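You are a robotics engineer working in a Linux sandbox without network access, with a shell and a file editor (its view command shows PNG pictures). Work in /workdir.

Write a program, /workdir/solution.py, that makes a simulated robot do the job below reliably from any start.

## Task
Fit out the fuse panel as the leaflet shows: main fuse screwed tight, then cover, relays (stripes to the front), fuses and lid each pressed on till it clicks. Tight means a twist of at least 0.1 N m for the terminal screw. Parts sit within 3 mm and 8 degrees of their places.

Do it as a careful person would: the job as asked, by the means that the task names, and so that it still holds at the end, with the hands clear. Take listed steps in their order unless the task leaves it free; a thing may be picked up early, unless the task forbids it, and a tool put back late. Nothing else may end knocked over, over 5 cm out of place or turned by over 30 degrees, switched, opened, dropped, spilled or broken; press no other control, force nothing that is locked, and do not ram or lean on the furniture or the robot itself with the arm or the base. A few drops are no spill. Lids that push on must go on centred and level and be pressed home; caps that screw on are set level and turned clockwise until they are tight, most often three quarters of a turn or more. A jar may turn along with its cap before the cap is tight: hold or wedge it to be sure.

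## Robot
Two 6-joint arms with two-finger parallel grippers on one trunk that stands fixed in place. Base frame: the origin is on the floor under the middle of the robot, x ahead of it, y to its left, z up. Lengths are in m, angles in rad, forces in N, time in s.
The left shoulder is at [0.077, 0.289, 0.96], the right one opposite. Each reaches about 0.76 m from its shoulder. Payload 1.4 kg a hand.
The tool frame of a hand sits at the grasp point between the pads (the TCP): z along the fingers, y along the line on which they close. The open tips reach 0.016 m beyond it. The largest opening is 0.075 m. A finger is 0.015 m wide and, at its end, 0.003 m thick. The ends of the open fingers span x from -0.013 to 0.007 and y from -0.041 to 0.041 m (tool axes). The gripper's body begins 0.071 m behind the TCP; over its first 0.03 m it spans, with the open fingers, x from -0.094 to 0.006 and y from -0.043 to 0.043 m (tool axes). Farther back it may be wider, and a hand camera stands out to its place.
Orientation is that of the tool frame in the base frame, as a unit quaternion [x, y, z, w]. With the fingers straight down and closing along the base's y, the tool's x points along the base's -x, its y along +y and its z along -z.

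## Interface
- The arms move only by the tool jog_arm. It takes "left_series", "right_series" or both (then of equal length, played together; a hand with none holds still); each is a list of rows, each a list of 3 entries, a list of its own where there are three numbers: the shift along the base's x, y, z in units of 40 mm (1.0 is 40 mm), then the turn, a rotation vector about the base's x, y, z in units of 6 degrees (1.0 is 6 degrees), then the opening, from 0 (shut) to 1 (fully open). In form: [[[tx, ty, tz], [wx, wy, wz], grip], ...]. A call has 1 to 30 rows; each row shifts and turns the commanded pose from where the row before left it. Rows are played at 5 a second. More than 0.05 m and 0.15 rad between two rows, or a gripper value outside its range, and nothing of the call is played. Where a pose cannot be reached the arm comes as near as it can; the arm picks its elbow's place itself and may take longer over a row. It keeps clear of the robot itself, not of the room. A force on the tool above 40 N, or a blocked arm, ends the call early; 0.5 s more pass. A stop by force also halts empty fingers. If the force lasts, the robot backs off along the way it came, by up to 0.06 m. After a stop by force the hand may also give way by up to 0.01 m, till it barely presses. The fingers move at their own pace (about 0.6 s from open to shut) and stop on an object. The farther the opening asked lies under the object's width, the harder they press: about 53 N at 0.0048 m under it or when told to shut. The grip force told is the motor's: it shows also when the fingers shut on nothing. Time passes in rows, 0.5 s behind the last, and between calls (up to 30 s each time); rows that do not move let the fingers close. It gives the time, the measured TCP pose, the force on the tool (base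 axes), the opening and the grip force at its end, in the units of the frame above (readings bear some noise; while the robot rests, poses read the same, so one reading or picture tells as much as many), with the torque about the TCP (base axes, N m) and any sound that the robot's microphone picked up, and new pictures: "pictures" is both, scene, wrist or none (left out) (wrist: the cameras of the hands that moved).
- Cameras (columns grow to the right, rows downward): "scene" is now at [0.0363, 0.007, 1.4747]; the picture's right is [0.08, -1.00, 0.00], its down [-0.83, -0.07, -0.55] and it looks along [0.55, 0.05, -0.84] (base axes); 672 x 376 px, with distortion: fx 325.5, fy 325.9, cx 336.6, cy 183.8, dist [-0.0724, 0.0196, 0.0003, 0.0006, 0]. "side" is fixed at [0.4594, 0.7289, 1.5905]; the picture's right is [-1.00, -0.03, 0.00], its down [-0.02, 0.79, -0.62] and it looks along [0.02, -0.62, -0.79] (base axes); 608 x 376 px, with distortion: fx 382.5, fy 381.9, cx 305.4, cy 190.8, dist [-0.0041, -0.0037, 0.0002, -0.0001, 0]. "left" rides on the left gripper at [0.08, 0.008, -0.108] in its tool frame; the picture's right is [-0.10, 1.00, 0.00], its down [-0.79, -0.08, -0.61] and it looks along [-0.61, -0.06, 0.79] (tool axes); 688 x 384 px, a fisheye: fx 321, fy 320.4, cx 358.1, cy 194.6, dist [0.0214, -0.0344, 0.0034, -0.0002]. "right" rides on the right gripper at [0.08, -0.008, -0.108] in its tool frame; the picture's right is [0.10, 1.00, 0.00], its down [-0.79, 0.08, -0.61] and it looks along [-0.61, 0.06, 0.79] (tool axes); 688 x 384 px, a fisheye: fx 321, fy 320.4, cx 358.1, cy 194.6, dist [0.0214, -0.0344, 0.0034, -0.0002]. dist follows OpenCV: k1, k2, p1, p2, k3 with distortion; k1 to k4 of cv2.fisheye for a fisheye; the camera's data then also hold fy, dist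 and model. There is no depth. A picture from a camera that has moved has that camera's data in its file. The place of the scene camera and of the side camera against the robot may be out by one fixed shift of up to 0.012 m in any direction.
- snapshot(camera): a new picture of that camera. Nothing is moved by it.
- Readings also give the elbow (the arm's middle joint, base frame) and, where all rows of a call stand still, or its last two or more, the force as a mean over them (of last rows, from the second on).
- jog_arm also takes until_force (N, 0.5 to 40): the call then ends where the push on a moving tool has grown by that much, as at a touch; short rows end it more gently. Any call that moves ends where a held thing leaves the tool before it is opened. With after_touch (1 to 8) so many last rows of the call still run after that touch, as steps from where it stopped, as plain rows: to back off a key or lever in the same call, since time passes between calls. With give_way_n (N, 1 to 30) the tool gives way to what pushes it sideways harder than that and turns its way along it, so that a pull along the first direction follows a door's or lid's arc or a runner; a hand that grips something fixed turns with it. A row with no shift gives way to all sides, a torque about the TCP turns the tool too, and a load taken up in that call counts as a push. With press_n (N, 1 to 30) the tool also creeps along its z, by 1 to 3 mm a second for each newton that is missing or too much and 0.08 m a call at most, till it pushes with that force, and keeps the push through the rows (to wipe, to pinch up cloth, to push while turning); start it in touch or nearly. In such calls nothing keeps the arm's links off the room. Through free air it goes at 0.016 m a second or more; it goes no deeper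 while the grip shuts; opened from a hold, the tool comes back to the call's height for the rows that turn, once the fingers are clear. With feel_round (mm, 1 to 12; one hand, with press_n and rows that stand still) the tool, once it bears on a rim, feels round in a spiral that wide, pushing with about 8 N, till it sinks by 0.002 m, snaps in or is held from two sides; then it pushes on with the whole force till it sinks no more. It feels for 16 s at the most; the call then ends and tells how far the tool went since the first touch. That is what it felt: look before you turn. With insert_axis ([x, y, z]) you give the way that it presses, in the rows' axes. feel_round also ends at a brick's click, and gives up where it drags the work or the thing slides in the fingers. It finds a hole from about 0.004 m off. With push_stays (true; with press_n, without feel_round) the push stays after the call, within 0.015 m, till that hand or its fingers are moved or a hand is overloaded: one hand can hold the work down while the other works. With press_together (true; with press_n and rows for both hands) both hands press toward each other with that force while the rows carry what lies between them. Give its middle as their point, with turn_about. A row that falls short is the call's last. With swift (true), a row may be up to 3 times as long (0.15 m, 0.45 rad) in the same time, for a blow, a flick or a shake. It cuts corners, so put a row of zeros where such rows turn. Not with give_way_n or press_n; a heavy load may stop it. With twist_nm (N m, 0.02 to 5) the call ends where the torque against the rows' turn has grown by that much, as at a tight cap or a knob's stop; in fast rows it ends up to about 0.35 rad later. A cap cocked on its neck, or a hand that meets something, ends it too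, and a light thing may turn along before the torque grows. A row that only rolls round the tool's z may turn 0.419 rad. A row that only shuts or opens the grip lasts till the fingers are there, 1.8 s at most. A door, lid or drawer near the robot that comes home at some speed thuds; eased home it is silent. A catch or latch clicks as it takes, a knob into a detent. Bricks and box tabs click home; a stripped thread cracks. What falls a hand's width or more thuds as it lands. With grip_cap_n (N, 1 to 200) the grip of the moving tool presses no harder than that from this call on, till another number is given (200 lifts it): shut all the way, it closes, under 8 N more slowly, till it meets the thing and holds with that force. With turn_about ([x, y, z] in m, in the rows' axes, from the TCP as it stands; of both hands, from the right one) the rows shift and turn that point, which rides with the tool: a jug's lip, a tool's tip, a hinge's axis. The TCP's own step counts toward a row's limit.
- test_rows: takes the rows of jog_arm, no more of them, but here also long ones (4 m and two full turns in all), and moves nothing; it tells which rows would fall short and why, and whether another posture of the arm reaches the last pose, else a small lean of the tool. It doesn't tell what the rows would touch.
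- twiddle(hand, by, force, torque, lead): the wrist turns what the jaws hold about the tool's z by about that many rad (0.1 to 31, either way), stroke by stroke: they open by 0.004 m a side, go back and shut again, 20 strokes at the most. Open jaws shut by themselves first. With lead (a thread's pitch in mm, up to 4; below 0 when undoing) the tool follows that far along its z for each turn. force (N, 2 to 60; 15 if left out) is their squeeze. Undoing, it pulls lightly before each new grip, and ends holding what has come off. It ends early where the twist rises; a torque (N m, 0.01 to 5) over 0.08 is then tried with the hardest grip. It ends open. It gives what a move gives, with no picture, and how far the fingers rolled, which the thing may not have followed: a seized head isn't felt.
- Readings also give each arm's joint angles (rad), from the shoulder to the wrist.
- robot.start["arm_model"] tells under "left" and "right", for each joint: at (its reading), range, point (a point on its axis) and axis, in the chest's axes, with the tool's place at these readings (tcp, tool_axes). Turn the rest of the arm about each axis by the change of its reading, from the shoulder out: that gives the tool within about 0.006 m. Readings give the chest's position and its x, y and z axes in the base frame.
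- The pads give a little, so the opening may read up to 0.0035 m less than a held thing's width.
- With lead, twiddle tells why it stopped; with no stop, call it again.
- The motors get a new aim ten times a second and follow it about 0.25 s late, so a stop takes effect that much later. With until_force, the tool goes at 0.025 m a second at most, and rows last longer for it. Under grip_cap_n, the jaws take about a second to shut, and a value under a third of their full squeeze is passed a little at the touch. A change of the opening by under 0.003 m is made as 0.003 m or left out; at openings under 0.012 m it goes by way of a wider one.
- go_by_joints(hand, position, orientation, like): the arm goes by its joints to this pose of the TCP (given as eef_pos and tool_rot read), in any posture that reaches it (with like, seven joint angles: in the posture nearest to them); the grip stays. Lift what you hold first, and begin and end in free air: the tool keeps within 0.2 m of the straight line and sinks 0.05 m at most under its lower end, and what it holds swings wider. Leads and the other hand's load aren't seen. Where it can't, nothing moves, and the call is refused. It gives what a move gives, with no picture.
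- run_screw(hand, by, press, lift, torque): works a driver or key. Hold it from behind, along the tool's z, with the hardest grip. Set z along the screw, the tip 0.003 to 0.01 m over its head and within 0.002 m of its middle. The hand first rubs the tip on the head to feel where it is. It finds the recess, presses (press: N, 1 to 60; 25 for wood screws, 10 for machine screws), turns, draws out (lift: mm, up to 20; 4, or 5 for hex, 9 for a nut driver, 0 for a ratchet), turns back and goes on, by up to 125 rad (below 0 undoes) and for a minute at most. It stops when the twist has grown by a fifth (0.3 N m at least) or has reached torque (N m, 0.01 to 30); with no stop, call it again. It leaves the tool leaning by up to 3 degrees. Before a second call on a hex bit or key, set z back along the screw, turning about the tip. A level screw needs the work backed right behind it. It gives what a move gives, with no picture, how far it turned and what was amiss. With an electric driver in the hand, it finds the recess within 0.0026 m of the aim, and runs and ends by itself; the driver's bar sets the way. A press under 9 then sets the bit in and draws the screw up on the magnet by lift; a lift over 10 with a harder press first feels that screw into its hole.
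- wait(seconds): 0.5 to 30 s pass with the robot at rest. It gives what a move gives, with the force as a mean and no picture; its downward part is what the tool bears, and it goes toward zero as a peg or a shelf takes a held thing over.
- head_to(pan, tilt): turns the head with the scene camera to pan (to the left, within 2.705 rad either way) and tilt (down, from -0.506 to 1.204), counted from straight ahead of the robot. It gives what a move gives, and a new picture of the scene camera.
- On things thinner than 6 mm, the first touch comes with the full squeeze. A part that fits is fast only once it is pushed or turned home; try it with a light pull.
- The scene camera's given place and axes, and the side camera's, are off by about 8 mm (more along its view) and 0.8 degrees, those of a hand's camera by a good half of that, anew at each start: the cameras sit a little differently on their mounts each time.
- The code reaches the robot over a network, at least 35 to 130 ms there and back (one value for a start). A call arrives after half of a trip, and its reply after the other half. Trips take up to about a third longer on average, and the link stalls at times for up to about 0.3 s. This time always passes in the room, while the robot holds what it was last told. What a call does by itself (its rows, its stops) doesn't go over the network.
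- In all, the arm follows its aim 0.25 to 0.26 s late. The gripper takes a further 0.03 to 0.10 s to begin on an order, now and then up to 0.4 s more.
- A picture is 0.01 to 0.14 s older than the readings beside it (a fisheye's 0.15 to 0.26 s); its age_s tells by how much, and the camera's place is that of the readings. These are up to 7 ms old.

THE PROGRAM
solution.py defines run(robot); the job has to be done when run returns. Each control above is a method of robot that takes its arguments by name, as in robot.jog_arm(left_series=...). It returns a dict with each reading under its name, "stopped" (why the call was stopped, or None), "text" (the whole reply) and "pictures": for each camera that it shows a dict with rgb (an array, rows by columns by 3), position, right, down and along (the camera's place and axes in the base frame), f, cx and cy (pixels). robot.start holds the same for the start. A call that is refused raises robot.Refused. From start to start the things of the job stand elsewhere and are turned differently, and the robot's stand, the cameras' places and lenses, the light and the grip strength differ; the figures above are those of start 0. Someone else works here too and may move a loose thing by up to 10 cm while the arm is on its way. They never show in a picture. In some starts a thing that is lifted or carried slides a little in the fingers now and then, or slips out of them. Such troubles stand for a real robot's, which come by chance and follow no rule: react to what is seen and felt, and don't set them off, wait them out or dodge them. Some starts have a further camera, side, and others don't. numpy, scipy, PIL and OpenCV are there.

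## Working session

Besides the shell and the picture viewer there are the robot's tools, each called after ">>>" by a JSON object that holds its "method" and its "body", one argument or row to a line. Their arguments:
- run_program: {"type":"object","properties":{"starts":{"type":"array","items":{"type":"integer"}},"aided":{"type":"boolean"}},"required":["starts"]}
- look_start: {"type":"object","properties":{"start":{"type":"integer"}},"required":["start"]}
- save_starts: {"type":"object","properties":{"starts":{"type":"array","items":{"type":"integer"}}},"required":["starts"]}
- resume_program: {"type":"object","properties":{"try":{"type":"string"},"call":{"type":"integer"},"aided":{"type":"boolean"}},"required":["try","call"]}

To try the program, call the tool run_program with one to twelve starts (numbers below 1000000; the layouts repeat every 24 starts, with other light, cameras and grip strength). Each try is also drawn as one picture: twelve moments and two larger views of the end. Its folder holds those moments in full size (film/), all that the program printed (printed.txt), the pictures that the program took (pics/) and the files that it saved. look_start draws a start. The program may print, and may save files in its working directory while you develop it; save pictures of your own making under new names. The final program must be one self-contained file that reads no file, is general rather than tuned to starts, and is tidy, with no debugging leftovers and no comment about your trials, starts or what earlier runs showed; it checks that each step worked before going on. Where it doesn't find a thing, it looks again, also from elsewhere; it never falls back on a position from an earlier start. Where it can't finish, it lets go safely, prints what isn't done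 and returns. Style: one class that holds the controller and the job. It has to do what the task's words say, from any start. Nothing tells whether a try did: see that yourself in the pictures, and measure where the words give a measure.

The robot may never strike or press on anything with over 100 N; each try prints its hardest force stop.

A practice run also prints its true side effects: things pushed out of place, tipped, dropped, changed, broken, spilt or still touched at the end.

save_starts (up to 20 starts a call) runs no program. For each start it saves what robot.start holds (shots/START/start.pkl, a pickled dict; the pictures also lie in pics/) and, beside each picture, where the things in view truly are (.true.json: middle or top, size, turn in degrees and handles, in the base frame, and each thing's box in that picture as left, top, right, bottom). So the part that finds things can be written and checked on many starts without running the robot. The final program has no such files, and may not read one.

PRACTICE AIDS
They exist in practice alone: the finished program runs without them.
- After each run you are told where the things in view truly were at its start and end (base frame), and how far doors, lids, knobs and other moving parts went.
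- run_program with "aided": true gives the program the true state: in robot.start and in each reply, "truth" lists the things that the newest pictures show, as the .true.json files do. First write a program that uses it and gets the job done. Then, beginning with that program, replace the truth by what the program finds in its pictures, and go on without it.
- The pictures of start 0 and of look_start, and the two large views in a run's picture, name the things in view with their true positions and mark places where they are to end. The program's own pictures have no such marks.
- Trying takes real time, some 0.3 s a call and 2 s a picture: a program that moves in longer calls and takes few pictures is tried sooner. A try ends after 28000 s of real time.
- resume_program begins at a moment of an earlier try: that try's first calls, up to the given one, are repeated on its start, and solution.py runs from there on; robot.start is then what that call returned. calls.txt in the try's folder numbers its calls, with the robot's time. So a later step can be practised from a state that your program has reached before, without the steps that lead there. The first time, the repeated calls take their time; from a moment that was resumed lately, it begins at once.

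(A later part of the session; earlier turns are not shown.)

```bash
cd /workdir; ls; ls dev; wc -l dev/*.py; cat dev/main_dev.py; cat last.sh
```

```text
dev
last.sh
pics
runs
shots
solution.py
start0
tmp
__pycache__
arm.py
core.py
ctl.py
est.py
hook.py
io_.py
job.py
kin.py
main_dev.py
measure.py
models.py
viz.py
   52 dev/arm.py
  519 dev/core.py
  289 dev/ctl.py
   42 dev/est.py
   64 dev/hook.py
    5 dev/io_.py
  515 dev/job.py
   70 dev/kin.py
   18 dev/main_dev.py
   57 dev/measure.py
   88 dev/models.py
   33 dev/viz.py
 1752 total
import sys; sys.path.insert(0,'/workdir/dev')
from job import *
from hook import *
RESUME=('026_start16','s2'); SKIP=(2,3,4)
STOP=None
class X(Debug,Job): pass
def run(robot):
    s=X(robot); s.begin(robot); first=0
    if RESUME: s.resume(*RESUME); first=s.step
    try:
        for k,(label,f) in enumerate(s.steps()):
            if k<first or k in SKIP: continue
            s.step=k; s.note('=====',k,label,s.now['t'],'cpu',time.process_time())
            if k: s.checkpoint(f's{k}')
            if k==STOP: break
            f()
        for h in SIDE: s.park(h)
    except Exception: s.note(traceback.format_exc())
#!/bin/bash
d=$(ls -d /workdir/runs/* | tail -1); echo $d; cat $d/dbg.txt
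```

```bash
cd /workdir; cat dev/job.py
```

```text
from ctl import *

CORNER = np.array([6, 0, 17.3]) * MM


def sizes(sides, **millimetres):
    return SimpleNamespace(sides=sides, **{key: value * MM for key, value in millimetres.items()})


# For each kind of part: from how many sides it can be taken, its width there, its top and foot, how deep the fingers
# take it, and the heights over its seat at which it first hovers and at which it sticks if amiss.
KINDS = {
    "main": sizes(2, width=18.6, top=10.5, foot=-3.8, depth=9, hover=25, entry=2.7),
    "screw": sizes(24, width=11.0, top=4.5, foot=-11.5, depth=5, hover=25, entry=6),
    "driver": sizes(4, width=33.8, top=95, foot=0, depth=35, hover=50, entry=32),
    "cover": sizes(2, width=28.8, top=29.3, foot=0, depth=15, hover=38, entry=17),
    "relay": sizes(4, width=27.5, top=26, foot=-11, depth=14, hover=32, entry=11),
    "fuse": sizes(2, width=8.7, top=21.8, foot=-12.5, depth=13, hover=32, entry=12.5),
    "lid": sizes(2, width=69.4, top=63.9, foot=0, depth=13, hover=48, entry=8.4),
}

# The places on the panel, as the leaflet shows them.
POSTS = [flat(x * MM, -113 * MM, 15.3 * MM) for x in (25.4, -25.4)]
RELAY_PLACES = [("blue", 24, -24), ("white", 24, -70), ("white", -24, -24), ("brown", -24, -70)]
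FUSE_PLACES = [("green", 24, 112), ("yellow", 24, 81), ("red", 24, 50), ("orange", 24, 19),
               ("blue", -24, 112), ("orange", -24, 81), ("yellow", -24, 50), ("green", -24, 19)]
THREAD, HEAD, STROKE, TIGHT = 5.7 * MM, 4.5 * MM, 98 * DEG, 0.22


def kind(name):
    return KINDS[name.split()[0]]


def pinch(floor, ahead, heading, tilt):
    """The tool pose at which the fingers' lowest corner is at the height floor and so far ahead of the z axis."""
    tool = leaning((0, 0, 0), 0, tilt)
    return flat(yaw=heading) @ frame(np.array([ahead, 0, floor]) - carry(tool, CORNER)) @ tool


def grasp_of(name, heading, tilt, depth):
    size = kind(name)
    if name == "driver":
        return leaning((0, 0, 73 * MM), heading, tilt)
    ahead = -2 * MM if size is KINDS["screw"] else depth / 2 * np.tan(tilt) - 6 * MM / np.cos(tilt)
    return pinch(size.top - depth, ahead, heading, tilt)


def heading_of(tool):
    return np.arctan2(-tool[0, 1], tool[1, 1])


def cramp(margin):
    return 3 * max(0.45 - margin, 0)


def eased(start, end, count):
    share = np.arange(1, count + 1) / count
    return start + (end - start) * (share / 2 + (1 - np.cos(np.pi * share)) / 4)


class Job(Base):
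    # ------------------------------------------------------------ finding the parts
    def fit_part(self, view, name, doubt, reaches=(5, 4, 3, 2, 2), start=None):
        prior = self.pose(name)
        blockers = [planes for other, thing in self.things.items() if other not in (name, "leaflet")
                    for planes in solids_of(thing.model, self.pose(other), 0.3 * MM)]
        fit = fit_edges(view, self.things[name].model, prior, doubt, blockers, start, reaches)
        change = gap(np.eye(4), inverse(prior) @ fit.pose)
        self.note("fit", name, fit.match, fit.count, change[:3] / MM, change[3:] / DEG)
        self.shown(view, self.things[name].model, fit.pose, blockers)
        return fit

    def loose_on(self, root):
        return [name for name in ("driver", "main fuse") if self.things[name].on == root and not self.things[name].found]

    def use(self, hand):
        """Takes the other hand out of the way, and gets to know this one."""
        self.park("left" if hand == "right" else "right")
        if hand not in self.learnt:
            self.learn_arm(hand)

    def overlook(self, root):
        """Finds a thing that stands on the table, and what it carries, with the nearer hand's camera."""
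        place = self.pose(root)[:3, 3] * (1, 1, 0) + (0, 0, TABLE + 0.125)
        hand = min(SIDE, key=lambda hand: np.linalg.norm(place - arm_base(hand)))
        self.use(hand)
        away = (place - arm_base(hand)) * (1, 1, 0)
        for swing, rise in ((0, 0), (20, 0.03), (-20, -0.005)):
            poses = (leaning(place + (0, 0, rise) - back * away, np.arctan2(away[1], away[0]) + swing * DEG, tilt * DEG)
                     for back in np.arange(0.03, 0.4, 0.04) for tilt in (10, 15, 20, 25, 30))
            self.travel(hand, next(pose for pose in poses if self.reachable(hand, pose) > 0.15), look=True)
            view = self.wrist_view(hand)
            if self.locate(view, root, self.loose_on(root), span=0.05):
                for name in self.loose_on(root):
                    self.fit_loose(view, name)
                self.things[root].found = True
                return
        raise Trouble(f"the {root} is not where it was seen")

    def fit_loose(self, view, name):
        """Finds how the driver stands in its hole, or the main fuse lies on its rests."""
        pose = self.pose(name)
        if name == "driver":
            over = lever(carry(pose, (0, 0, 0.02)), pose[:3, 3])
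            doubt = over @ spread(np.array([1.5, 1.5, 1]), np.array([1.5, 1.5, 30])) @ over.T
            starts = [pose @ flat(yaw=yaw * DEG) for yaw in (0, 30, -30)]
        else:
            doubt = spread(np.array([3, 2, 0.7]), np.array([0.5, 2, 4]), pose[:3, :3])
            starts = [pose]
        fit = max((self.fit_part(view, name, doubt, start=start) for start in starts), key=lambda fit: fit.match)
        if fit.match > 0.35:
            self.attach(name, self.things[name].on, fit.pose)

    def sight(self, hand, name, learn=True):
        """Makes sure of where a thing is, from close by."""
        root, view = self.root(name), self.wrist_view(hand)
        loose = self.loose_on(root)
        if not any(self.locate(view, root, loose, span, learn) for span in (None, 0.02)):
            self.things[root].found = False
            raise Trouble(f"the {root} does not show where it should")
        if name in loose and name != "driver":
            self.fit_loose(view, name)

    def check_grip(self, hand):
        if self.opening(hand) < kind(self.held(hand).name).width - 5 * MM:
            raise Trouble(f"the {self.held(hand).name} has left the fingers")

    def check_hold(self, hand):
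        """Finds from the hand's picture how the held thing now sits in the fingers."""
        self.check_grip(hand)
        thing, tool = self.held(hand), self.tool(hand)
        if len(thing.model.marks):
            pose, axes, view = self.pose(thing.name), turn((0, 0, heading_of(tool))), self.wrist_view(hand)
            over = lever(carry(tool, (0, 0, 0.008 * (thing.name != "driver"))), pose[:3, 3])
            skew, pivot = {"lid": (1.5, 2.5), "driver": (0.4, 2.5)}.get(thing.name, (0.2, 0.2))
            fit = self.fit_part(view, thing.name, over @ spread(np.array([0.3, 0.4, 0.8]), np.array([skew, pivot, skew]), axes) @ over.T)
            slid = self.fit_part(view, thing.name, over @ spread(np.array([2.5, 0.8, 3]), np.array([2 * skew, 6, 2 * skew]), axes) @ over.T,
                                 (12, 9, 6, 4, 3, 2, 2))
            change = gap(fit.pose, slid.pose)
            if slid.count > 1.2 * fit.count and (np.linalg.norm(change[:3]) > 2.5 * MM or np.linalg.norm(change[3:]) > 4 * DEG):
                self.note("SLID", change[:3] / MM, change[3:] / DEG)
                fit = slid
            if fit.match > 0.4:
                self.attach(thing.name, hand, fit.pose)

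    # ------------------------------------------------------------ choosing a grasp
    def grasps(self, name, pose, tilts=range(0, 61, 5), skews=(0,), backs=(0,)):
        """The grasps of a thing at pose that an arm can reach, the best first.
        A rough one is askew to the thing, which then turns part of the way as the fingers shut, or nearer to its end."""
        size, options = kind(name), []
        for hand, side, tilt, skew, back in itertools.product(SIDE, range(size.sides), np.array(tilts) * DEG, np.array(skews) * DEG, backs):
            depth = min(size.depth, 9 * MM) if skew else size.depth
            spot = flat(yaw=side * 2 * np.pi / size.sides) @ flat(-back)
            grasp = spot @ grasp_of(name, skew, tilt, depth)
            across = (size.width + (depth * np.tan(tilt) + 12 * MM * np.cos(tilt)) * abs(np.sin(skew))) / np.cos(skew)
            if joint_margin(hand, pose @ grasp) > -0.3 and across < 70 * MM:
                margin = min(self.reachable(hand, raised(pose @ grasp, lift)) for lift in (0, 0.04))
                if margin > 0.04:
                    options.append(SimpleNamespace(
                        hand=hand, grasp=grasp, hold=spot @ grasp_of(name, skew / 2, tilt, depth), tilt=tilt, skew=skew, margin=margin,
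                        opening=min(across + 11 * MM, FULL_OPENING), cost=cramp(margin) + abs(tilt - 15 * DEG) + 3 * abs(skew) + 10 * back))
        return sorted(options, key=lambda option: option.cost)

    def roomy(self, option, tool, boxes):
        return self.clearance(option.hand, [tool], option.opening, boxes) > 0.3 * MM

    def plan(self, name, pose, seats, grasps=None):
        """The best grasp with which a hand can take the thing from pose to one of the seats, or None."""
        best, boxes = None, self.obstacles([name])
        for option in self.grasps(name, pose) if grasps is None else grasps:
            if best and option.cost > best.cost:
                break
            if self.roomy(option, pose @ option.grasp, boxes):
                for seat in seats:
                    if joint_margin(option.hand, seat @ option.hold) > -0.3:
                        margin = min(self.reachable(option.hand, raised(seat @ option.hold, lift)) for lift in (0, 0.04))
                        cost = option.cost + cramp(margin)
                        if margin > 0.04 and (best is None or cost < best.cost) and self.roomy(option, seat @ option.hold, boxes):
                            best = SimpleNamespace(**{**vars(option), "cost": cost}, seat=seat)
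        return best

    def stopovers(self, name):
        """Lists of poses, a list for each place at which the thing could be set down to be taken anew."""
        if kind(name).foot < -5 * MM:
            return [[self.pose(name) @ flat(yaw=yaw * DEG) for yaw in (90, 180, 270)]] if name.startswith("relay") else []
        panel = self.pose("panel")
        spots = np.array([(panel[0, 3] + x, panel[1, 3] + y, TABLE) for x in np.arange(-0.18, 0.15, 0.02) for y in np.arange(-0.5, 0.51, 0.02)])
        columns = [(pose, corners + [[0, 0, -1], [0, 0, 1]]) for pose, corners in self.obstacles([name, "leaflet"])]
        room = distances(spots + (0, 0, 0.2), columns) - np.linalg.norm(box_points(self.things[name].model)[:, :2], axis=1).max()
        base = min((arm_base(hand) for hand in SIDE), key=lambda base: np.linalg.norm(base - self.pose(name)[:3, 3]))
        away = (spots - base)[:, :2]
        cost = np.linalg.norm(spots - self.pose(name)[:3, 3], axis=1) + 2 * np.abs(np.hypot(*away.T) - 0.5) - 3 * np.minimum(room, 0.04)
        return [[flat(*spots[k, :2], TABLE - kind(name).foot, np.arctan2(*away[k, ::-1]) + yaw * DEG) for yaw in (-25, 0, 25, 155, 180, 205)]
                for k in np.argsort(cost) if room[k] > 0.012][:60:3]

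    def plan_stopover(self, name, seats):
        """A plan that sets the thing down, nearer or turned, so that it can go on from there to a seat."""
        pose, boxes, plans = self.pose(name), self.obstacles([name]), []
        rough = {"cover": (0, 11 * MM, 22 * MM), "main fuse": (0, 6 * MM)}
        grasps = self.grasps(name, pose, range(21, 64, 3), range(-50, 51, 10), rough[name]) if name in rough else self.grasps(name, pose)
        grasps = list(itertools.islice((option for option in grasps if self.roomy(option, pose @ option.grasp, boxes)), 8))
        for poses in self.stopovers(name):
            for stopover in poses:
                first = self.plan(name, pose, [stopover], grasps)
                second = first and self.plan(name, stopover, seats)
                if second:
                    plans.append((first.cost + second.cost, first))
            if len(plans) > 8:
                break
        return min(plans, key=lambda plan: plan[0])[1] if plans else None

    # ------------------------------------------------------------ taking, setting down and pressing
    def pick(self, name, plan):
        hand, size = plan.hand, kind(name)
        self.note("pick", name, hand, "tilt", plan.tilt / DEG, "heading", heading_of(self.pose(name) @ plan.grasp) / DEG, "margin", plan.margin)
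        self.use(hand)
        self.grip[hand] = plan.opening / FULL_OPENING
        self.travel(hand, raised(self.pose(name) @ plan.grasp, size.depth + 0.022), look=True)
        self.sight(hand, name)
        self.move(hand, raised(self.pose(name) @ plan.grasp, min(size.depth + 3 * MM, 0.018)), look=True)
        self.sight(hand, name)
        self.trim(hand, 0.6)
        self.play(hand, [self.as_read(hand, raised(self.pose(name) @ plan.grasp, height))
                         for height in np.linspace(min(size.depth, 0.015), -0.5 * MM, 4)])
        if np.linalg.norm(gap(self.pose(name) @ plan.grasp, self.tool(hand))[:3]) > 4 * MM:
            raise Trouble(f"the fingers did not get round the {name}")
        self.set_opening(hand, 0)
        self.force(hand, "shut")
        if not size.width - 5 * MM < self.opening(hand) < max(size.width + 2.5 * MM, plan.opening - 9 * MM):
            self.set_opening(hand, plan.opening)
            raise Trouble(f"the fingers did not shut on the {name}")
        # The pads centre and square the thing; along them it stays as it was met.
        off = gap(np.eye(4), inverse(self.pose(name) @ plan.grasp) @ self.tool(hand))
        self.note("hold", name, off[:3] / MM, off[3:] / DEG)
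        self.things[name].home = self.things[name].on, self.things[name].at
        self.things[name].on = hand
        self.things[name].at = inverse(plan.hold @ nudged(np.eye(4), off * (1, 0, 1, 0, 1, 0)))
        self.move(hand, raised(self.tool(hand), size.entry + 6 * MM), 8 * MM, trim=1)

    def holding(self, hand, pose, force=0.0):
        """The aim that puts the held thing at pose and pushes it down with force."""
        at = self.held(hand).at
        return pushing(hand, self.as_read(hand, pose @ inverse(at)), at[:3, 3], (0, 0, -force))

    def height(self, hand, seat):
        """How far the held thing is over its seat."""
        off = gap(np.eye(4), inverse(seat) @ self.pose(self.held(hand).name))
        self.note("off seat", off[:3] / MM, off[3:] / DEG, "F", np.array(self.now[f"{hand}_contact_force"]), self.now["t"])
        return off[2]

    def line_up(self, hand, root, seat, heights):
        """Brings the held thing over a seat on root, nearer and nearer, looking at both each time."""
        name = self.held(hand).name
        for k, height in enumerate(heights):
            goal = raised(self.pose(root) @ seat, height) @ inverse(self.things[name].at)
            if k == 0 and np.linalg.norm(gap(self.tool(hand), goal)[:2]) > 0.01:
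                self.travel(hand, goal, look=True)
            else:
                self.move(hand, goal, 0.01, look=True)
            self.sight(hand, root)
            self.check_hold(hand)
            self.height(hand, self.pose(root) @ seat)
        return self.pose(root) @ seat

    def seen_off(self, hand, root, place):
        """The held thing's shift from place as the camera shows it: under load the readings are no guide."""
        local = self.local[hand]
        self.locate(self.wrist_view(hand), root, self.loose_on(root), learn=False)
        self.height(hand, self.pose(root) @ place)
        off, self.local[hand] = (inverse(self.pose(root) @ place) @ self.pose(self.held(hand).name))[:3, 3], local
        return off

    def enter(self, hand, root, seat):
        """Lowers the held thing into its seat on root. Where it meets the rim, it is lifted and tried at the next likely spot."""
        name = self.held(hand).name
        size = kind(name)
        spots = np.mgrid[-3:3.1:0.25, -3:3.1:0.25].reshape(2, -1).T * MM
        odds = (1 + (spots ** 2).sum(1) / MM ** 2) ** -2
        for attempt in range(3):
            place = self.line_up(hand, root, seat, (size.hover, size.entry + 3.5 * MM)[attempt > 0:])
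            self.trim(hand, 0.6)
            lead = np.zeros(2)
            for peck in range(6):
                spot = spots[odds.argmax()]
                rim = raised(place @ flat(*(spot + lead)), size.entry)
                rows = [(6, 0), (6, 0), (3.5, 0)] * (peck > 0) + [(1.5, 0), (-0.5, 0), (-2.5, 0), (-2.5, 3), (-2.5, 6)]
                self.play(hand, [self.holding(hand, raised(rim, height * MM), force) for height, force in rows], look=True)
                off = self.seen_off(hand, root, seat)
                self.note("peck", spot / MM, lead / MM, off / MM, self.held_truth(hand))
                if off[2] < size.entry - 1.4 * MM:
                    return self.pose(root) @ seat
                odds *= 1 - 0.9 * np.exp(-(np.linalg.norm(spots - off[:2], axis=1) / (0.7 * MM)) ** 4)
                lead += np.clip(0.7 * (spot - off[:2]), -MM, MM)
            self.play(hand, [self.holding(hand, raised(rim, 8 * MM))])
        raise Trouble(f"the {name} does not go into its place")

    def release(self, hand, on, pose):
        name = self.held(hand).name
        self.attach(name, on, pose)
        self.set_opening(hand, min(self.opening(hand) + (6.5 if kind(name) is KINDS["screw"] else 10) * MM, FULL_OPENING))
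        self.move(hand, raised(self.tool(hand), kind(name).depth + 8 * MM), 0.01, trim=1)

    def set_down(self, hand, on, at):
        """Puts the held thing on the table, or into a holder."""
        thing = self.held(hand)
        if on is None:
            self.travel(hand, raised(at, 0.02) @ inverse(thing.at))
            self.check_grip(hand)
            self.move(hand, raised(at, -5 * MM) @ inverse(thing.at), 4 * MM, until_force=7)
            self.height(hand, at)
            self.trim(hand, 1)
            thing.found = False
        else:
            place = self.enter(hand, on, at)
            self.play(hand, [self.holding(hand, raised(place, height)) for height in np.linspace(kind(thing.name).entry - 5 * MM, -MM, 5)])
            self.height(hand, place)
        self.release(hand, on, self.pose(on) @ at)

    def fetch(self, name, seats):
        """Takes the thing so that it can go on one of the panel's seats, and tells on which."""
        thing = self.things[name]
        if thing.on in SIDE:
            return thing.on, max(seats, key=lambda seat: self.reachable(thing.on, self.pose("panel") @ seat @ inverse(thing.at)))
        seats = [self.pose("panel") @ seat for seat in seats]
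        for _ in range(4):
            if not self.things[self.root(name)].found:
                self.overlook(self.root(name))
            plan = self.plan(name, self.pose(name), seats)
            if plan:
                self.pick(name, plan)
                return plan.hand, inverse(self.pose("panel")) @ plan.seat
            plan = self.plan_stopover(name, seats)
            if plan is None:
                break
            holder = thing.on if name.startswith("relay") else None
            self.pick(name, plan)
            self.set_down(plan.hand, holder, inverse(self.pose(holder)) @ plan.seat)
        raise Trouble(f"no grasp takes the {name} to its place")

    def press(self, hand, aim, point, limit):
        """Pushes down with a point of the tool, harder and harder, until a click is heard or the force is at its limit."""
        for force in range(14, 90, 7):
            stopped = self.clicked or self.play(hand, [pushing(hand, aim, point, (0, 0, -f)) for f in (force - 4, force)], 1)
            self.force(hand, f"press {force}")
            if stopped or self.clicked or self.now[f"{hand}_contact_force"][2] > limit:
                break
        self.play(hand, [aim])

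    def press_with_tips(self, hand, name):
        """Presses on the top of a thing with shut fingers until it clicks."""
        tool, top = self.tool(hand), self.pose(name) @ flat(z=kind(name).top)
        top = flat(*top[:3, 3]) @ pinch(0, 0, heading_of(tool), np.arccos(-tool[2, 2]))
        self.grip[hand] = 0.0
        self.move(hand, raised(top, 0.014), trim=1, still=3, look=True)
        self.locate(self.wrist_view(hand), "panel", [name])
        self.move(hand, raised(top, 2 * MM), 4 * MM)
        self.press(hand, self.as_read(hand, top), CORNER, 35)
        self.move(hand, raised(top, 0.025), 0.01, trim=0)

    def click_in(self, name, seats):
        hand, seat = self.fetch(name, seats)
        size, self.clicked = kind(name), False
        place = self.enter(hand, "panel", seat)
        self.play(hand, [self.holding(hand, raised(place, height), 4) for height in np.linspace(size.entry - 5 * MM, 0, 4)])
        self.press(hand, self.holding(hand, place), self.things[name].at[:3, 3], 27)
        if not self.clicked and self.seen_off(hand, "panel", seat)[2] > size.entry - 1.4 * MM:
            raise Trouble(f"the {name} is not in its place")
        self.release(hand, "panel", place)
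        if not self.clicked:
            self.press_with_tips(hand, name)
        if not self.clicked:
            raise Trouble(f"the {name} did not click")

    # ------------------------------------------------------------ the main fuse and its screws
    def lay_main_fuse(self):
        hand, seat = self.fetch("main fuse", [flat(0, -113 * MM, 14.3 * MM, yaw) for yaw in (0, np.pi)])
        self.release(hand, "panel", self.enter(hand, "panel", seat))

    def start_screw(self, name, post):
        hand, seat = self.fetch(name, [raised(post, THREAD) @ flat(yaw=yaw * DEG) for yaw in range(0, 360, 15)])
        place = self.enter(hand, "panel", seat)
        self.play(hand, [self.holding(hand, raised(place, height * MM)) for height in (1, -1)])
        boxes, at = self.obstacles(), self.things[name].at
        turned = list(itertools.takewhile(
            lambda pose: self.reachable(hand, pose @ inverse(at)) > 0.05 and self.clearance(hand, [pose @ inverse(at)], 0.016, boxes) > 0,
            (place @ flat(yaw=-yaw * DEG) for yaw in range(8, 57, 8))))
        self.note("start turn", len(turned) * 8)
        self.play(hand, [self.holding(hand, raised(pose, -1.5 * MM)) for pose in turned], 1)
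        self.height(hand, place)
        self.release(hand, "panel", place)

    def stroke_room(self, hand, at, post):
        """The lowest and highest yaw of the driver, held as at says, that the arm reaches over a post."""
        axis, boxes = self.pose("panel") @ raised(post, HEAD), self.obstacles(["driver"])
        away = axis[:3, 3] - arm_base(hand)
        middle = np.arctan2(away[1], away[0]) - heading_of(axis @ inverse(at))

        def free(yaw):
            tool = axis @ flat(yaw=yaw) @ inverse(at)
            return self.reachable(hand, raised(tool, 0.005)) > 0.07 and self.clearance(hand, [tool], 0.034, boxes) > 0

        return [middle + sign * 4 * DEG * len(list(itertools.takewhile(free, middle + sign * np.arange(4, 65, 4) * DEG))) for sign in (-1, 1)]

    def fetch_driver(self):
        if not self.things["stand"].found:
            self.overlook("stand")
        pose, options = self.pose("driver"), []
        for option in self.grasps("driver", pose, range(30, 71, 5)):
            if self.clearance(option.hand, [pose @ option.grasp], option.opening, self.obstacles(["driver"])) > 0:
                sweep = min(np.ptp(self.stroke_room(option.hand, inverse(option.grasp), post)) for post in POSTS)
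                options.append((4 * min(sweep, 104 * DEG) + min(sweep, 120 * DEG) / 2 + min(option.margin, 0.4) / 2 - option.tilt, option))
        if not options:
            raise Trouble("no grasp takes the screwdriver")
        plan = max(options, key=lambda option: option[0])[1]
        self.pick("driver", plan)
        return plan.hand

    def twist(self, hand):
        """The torque with which the screw resists the driver."""
        force = self.now.get(f"{hand}_mean force", self.now[f"{hand}_contact_force"])
        return self.now[f"{hand}_ft_torque"][2] + np.cross(self.tool(hand)[:3, 3] - self.pose("driver")[:3, 3], force)[2]

    def stray(self, hand):
        """By how much the held thing truly lies off the place where the hand's aim should have put it."""
        thing = self.held(hand)
        self.sight(hand, "panel", learn=False)
        self.check_hold(hand)
        truly, self.local[hand] = self.pose(thing.name), np.eye(4)
        return gap(true_tool(hand, self.aim[hand], self.errors[hand]) @ thing.at, truly)

    def tighten(self, hand, name, post):
        """Runs a screw down in quarter turns: the leaning hand swings round it, lifts the tip and swings back."""
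        low, high = self.stroke_room(hand, self.things["driver"].at, post)
        last, middle, first = yaws = (low + high) / 2 + np.array([-0.5, 0, 0.5]) * STROKE
        rise = (inverse(post) @ self.things[name].at)[2, 3]
        self.note("strokes", (high - low) / DEG, "from", heading_of(flat(yaw=first) @ inverse(self.things["driver"].at)) / DEG)

        def tip(yaw, height, force=0.0):
            stray = np.array([np.interp(yaw, yaws, column) for column in strays.T])
            spot = self.pose("panel") @ raised(post, rise + HEAD + height * MM) @ flat(yaw=yaw)
            return self.holding(hand, nudged(spot, -stray), force)

        def back(yaw):
            return [tip(y, 4.5) for y in (yaw, *eased(yaw, first, 7))] + [tip(first, 3), tip(first, 1.5)]

        self.line_up(hand, "panel", raised(post, rise + HEAD) @ flat(yaw=first), (0.018, 0.008))
        self.trim(hand, 0.5)
        strays = np.tile(self.stray(hand), (3, 1))
        for k in (1, 0):
            self.play(hand, [tip(yaw, 5) for yaw in eased(yaws[k + 1], yaws[k], 6)], look=True)
            strays[:k + 1] = self.stray(hand)
        idle = [self.twist(hand)]
        self.play(hand, back(last), look=True, swift=True)
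        for stroke in range(45):
            for attempt in range(3):
                error = self.stray(hand) - strays[2]
                self.note("hover", stroke, error[:3] / MM, "tilt", np.arccos(-self.things["driver"].at[2, 2]) / DEG, self.screw_truth())
                strays[2] += 0.6 * error
                if np.linalg.norm(error[:2]) < 2 * MM and abs(error[2]) < 2.5 * MM:
                    break
                self.play(hand, back(first - 15 * DEG)[::3], look=True, swift=True)
            force, rows = (3.5, 12) if rise < 0.7 * MM else (2.5, 9)
            turning = [tip(first - 1 * DEG, -1), tip(first - 2 * DEG, -2.2, 2)]
            turning += [tip(yaw, -2.5, force) for yaw in eased(first - 2 * DEG, last, rows)]
            stopped = self.play(hand, turning, swift=True, twist_nm=0.15)
            self.check_grip(hand)
            yaw = middle + wrap(yaw_of(inverse(self.pose("panel")) @ self.pose("driver")) - middle) if stopped else last
            self.note("turned", (first - yaw) / DEG, "twist", self.twist(hand), self.height(hand, self.pose("panel") @ raised(post, HEAD + rise)) / MM)
            for _ in range(5 if stopped else 0):
                if self.twist(hand) - np.median(idle) < TIGHT and yaw > last:
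                    yaw -= 4 * DEG
                    self.play(hand, [tip(yaw, -2.5, 4.5)], 2)
                    self.note("twist", self.twist(hand), self.height(hand, self.pose("panel") @ raised(post, HEAD)), self.screw_truth())
            twist, rise = self.twist(hand) - np.median(idle), max(rise - 0.23 * MM, 0)
            idle.append(self.twist(hand))
            yaw += (2.5 + 4 * max(twist, 0)) * DEG
            if twist >= TIGHT and rise < 1.5 * MM:
                self.play(hand, [tip(yaw, height) for height in (-2.5, -2.5, 1, 6, 12, 18)])
                self.note("lifted", self.screw_truth())
                self.things[name].at = post
                return
            self.things[name].at = raised(post, rise)
            self.play(hand, [tip(yaw, -1)] * (2 if twist > 0.1 else 0) + back(yaw), look=True, swift=True)
        raise Trouble(f"the {name} does not get tight")

    # ------------------------------------------------------------ the job
    def get_ready(self):
        self.survey()
        for hand in SIDE:
            self.find_mount(hand)

    def use_driver(self):
        hand = self.fetch_driver()
        home = inverse(self.pose("stand")) @ self.pose("driver")
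        for k, post in enumerate(POSTS):
            self.tighten(hand, f"screw {k}", post)
            self.checkpoint(f"tight{k}")
        self.set_down(hand, "stand", flat(0, 0, 6 * MM, yaw_of(home)))

    def next_of(self, word, colour):
        return next(name for name, thing in self.things.items()
                    if name.startswith(word + " ") and name[-1].isdigit() and thing.model.spots[0][0] == colour and thing.on != "panel")

    def steps(self):
        yield "getting ready", self.get_ready
        yield "main fuse", self.lay_main_fuse
        for k, post in enumerate(POSTS):
            yield f"screw {k}", lambda: self.start_screw(f"screw {k}", post)
        yield "tightening", self.use_driver
        yield "cover", lambda: self.click_in("cover", [flat(0, -113 * MM, 0, yaw) for yaw in (0, np.pi)])
        for k, (colour, x, y) in enumerate(RELAY_PLACES):
            yield f"relay {k}", lambda: self.click_in(self.next_of("relay", colour), [flat(x * MM, y * MM)])
        for k, (colour, x, y) in enumerate(FUSE_PLACES):
            yield f"fuse {k}", lambda: self.click_in(self.next_of("fuse", colour), [flat(x * MM, y * MM, 0, yaw) for yaw in (0, np.pi)])
        yield "lid", lambda: self.click_in("lid", [flat(0, 0, -8.4 * MM, yaw) for yaw in (0, np.pi)])
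```

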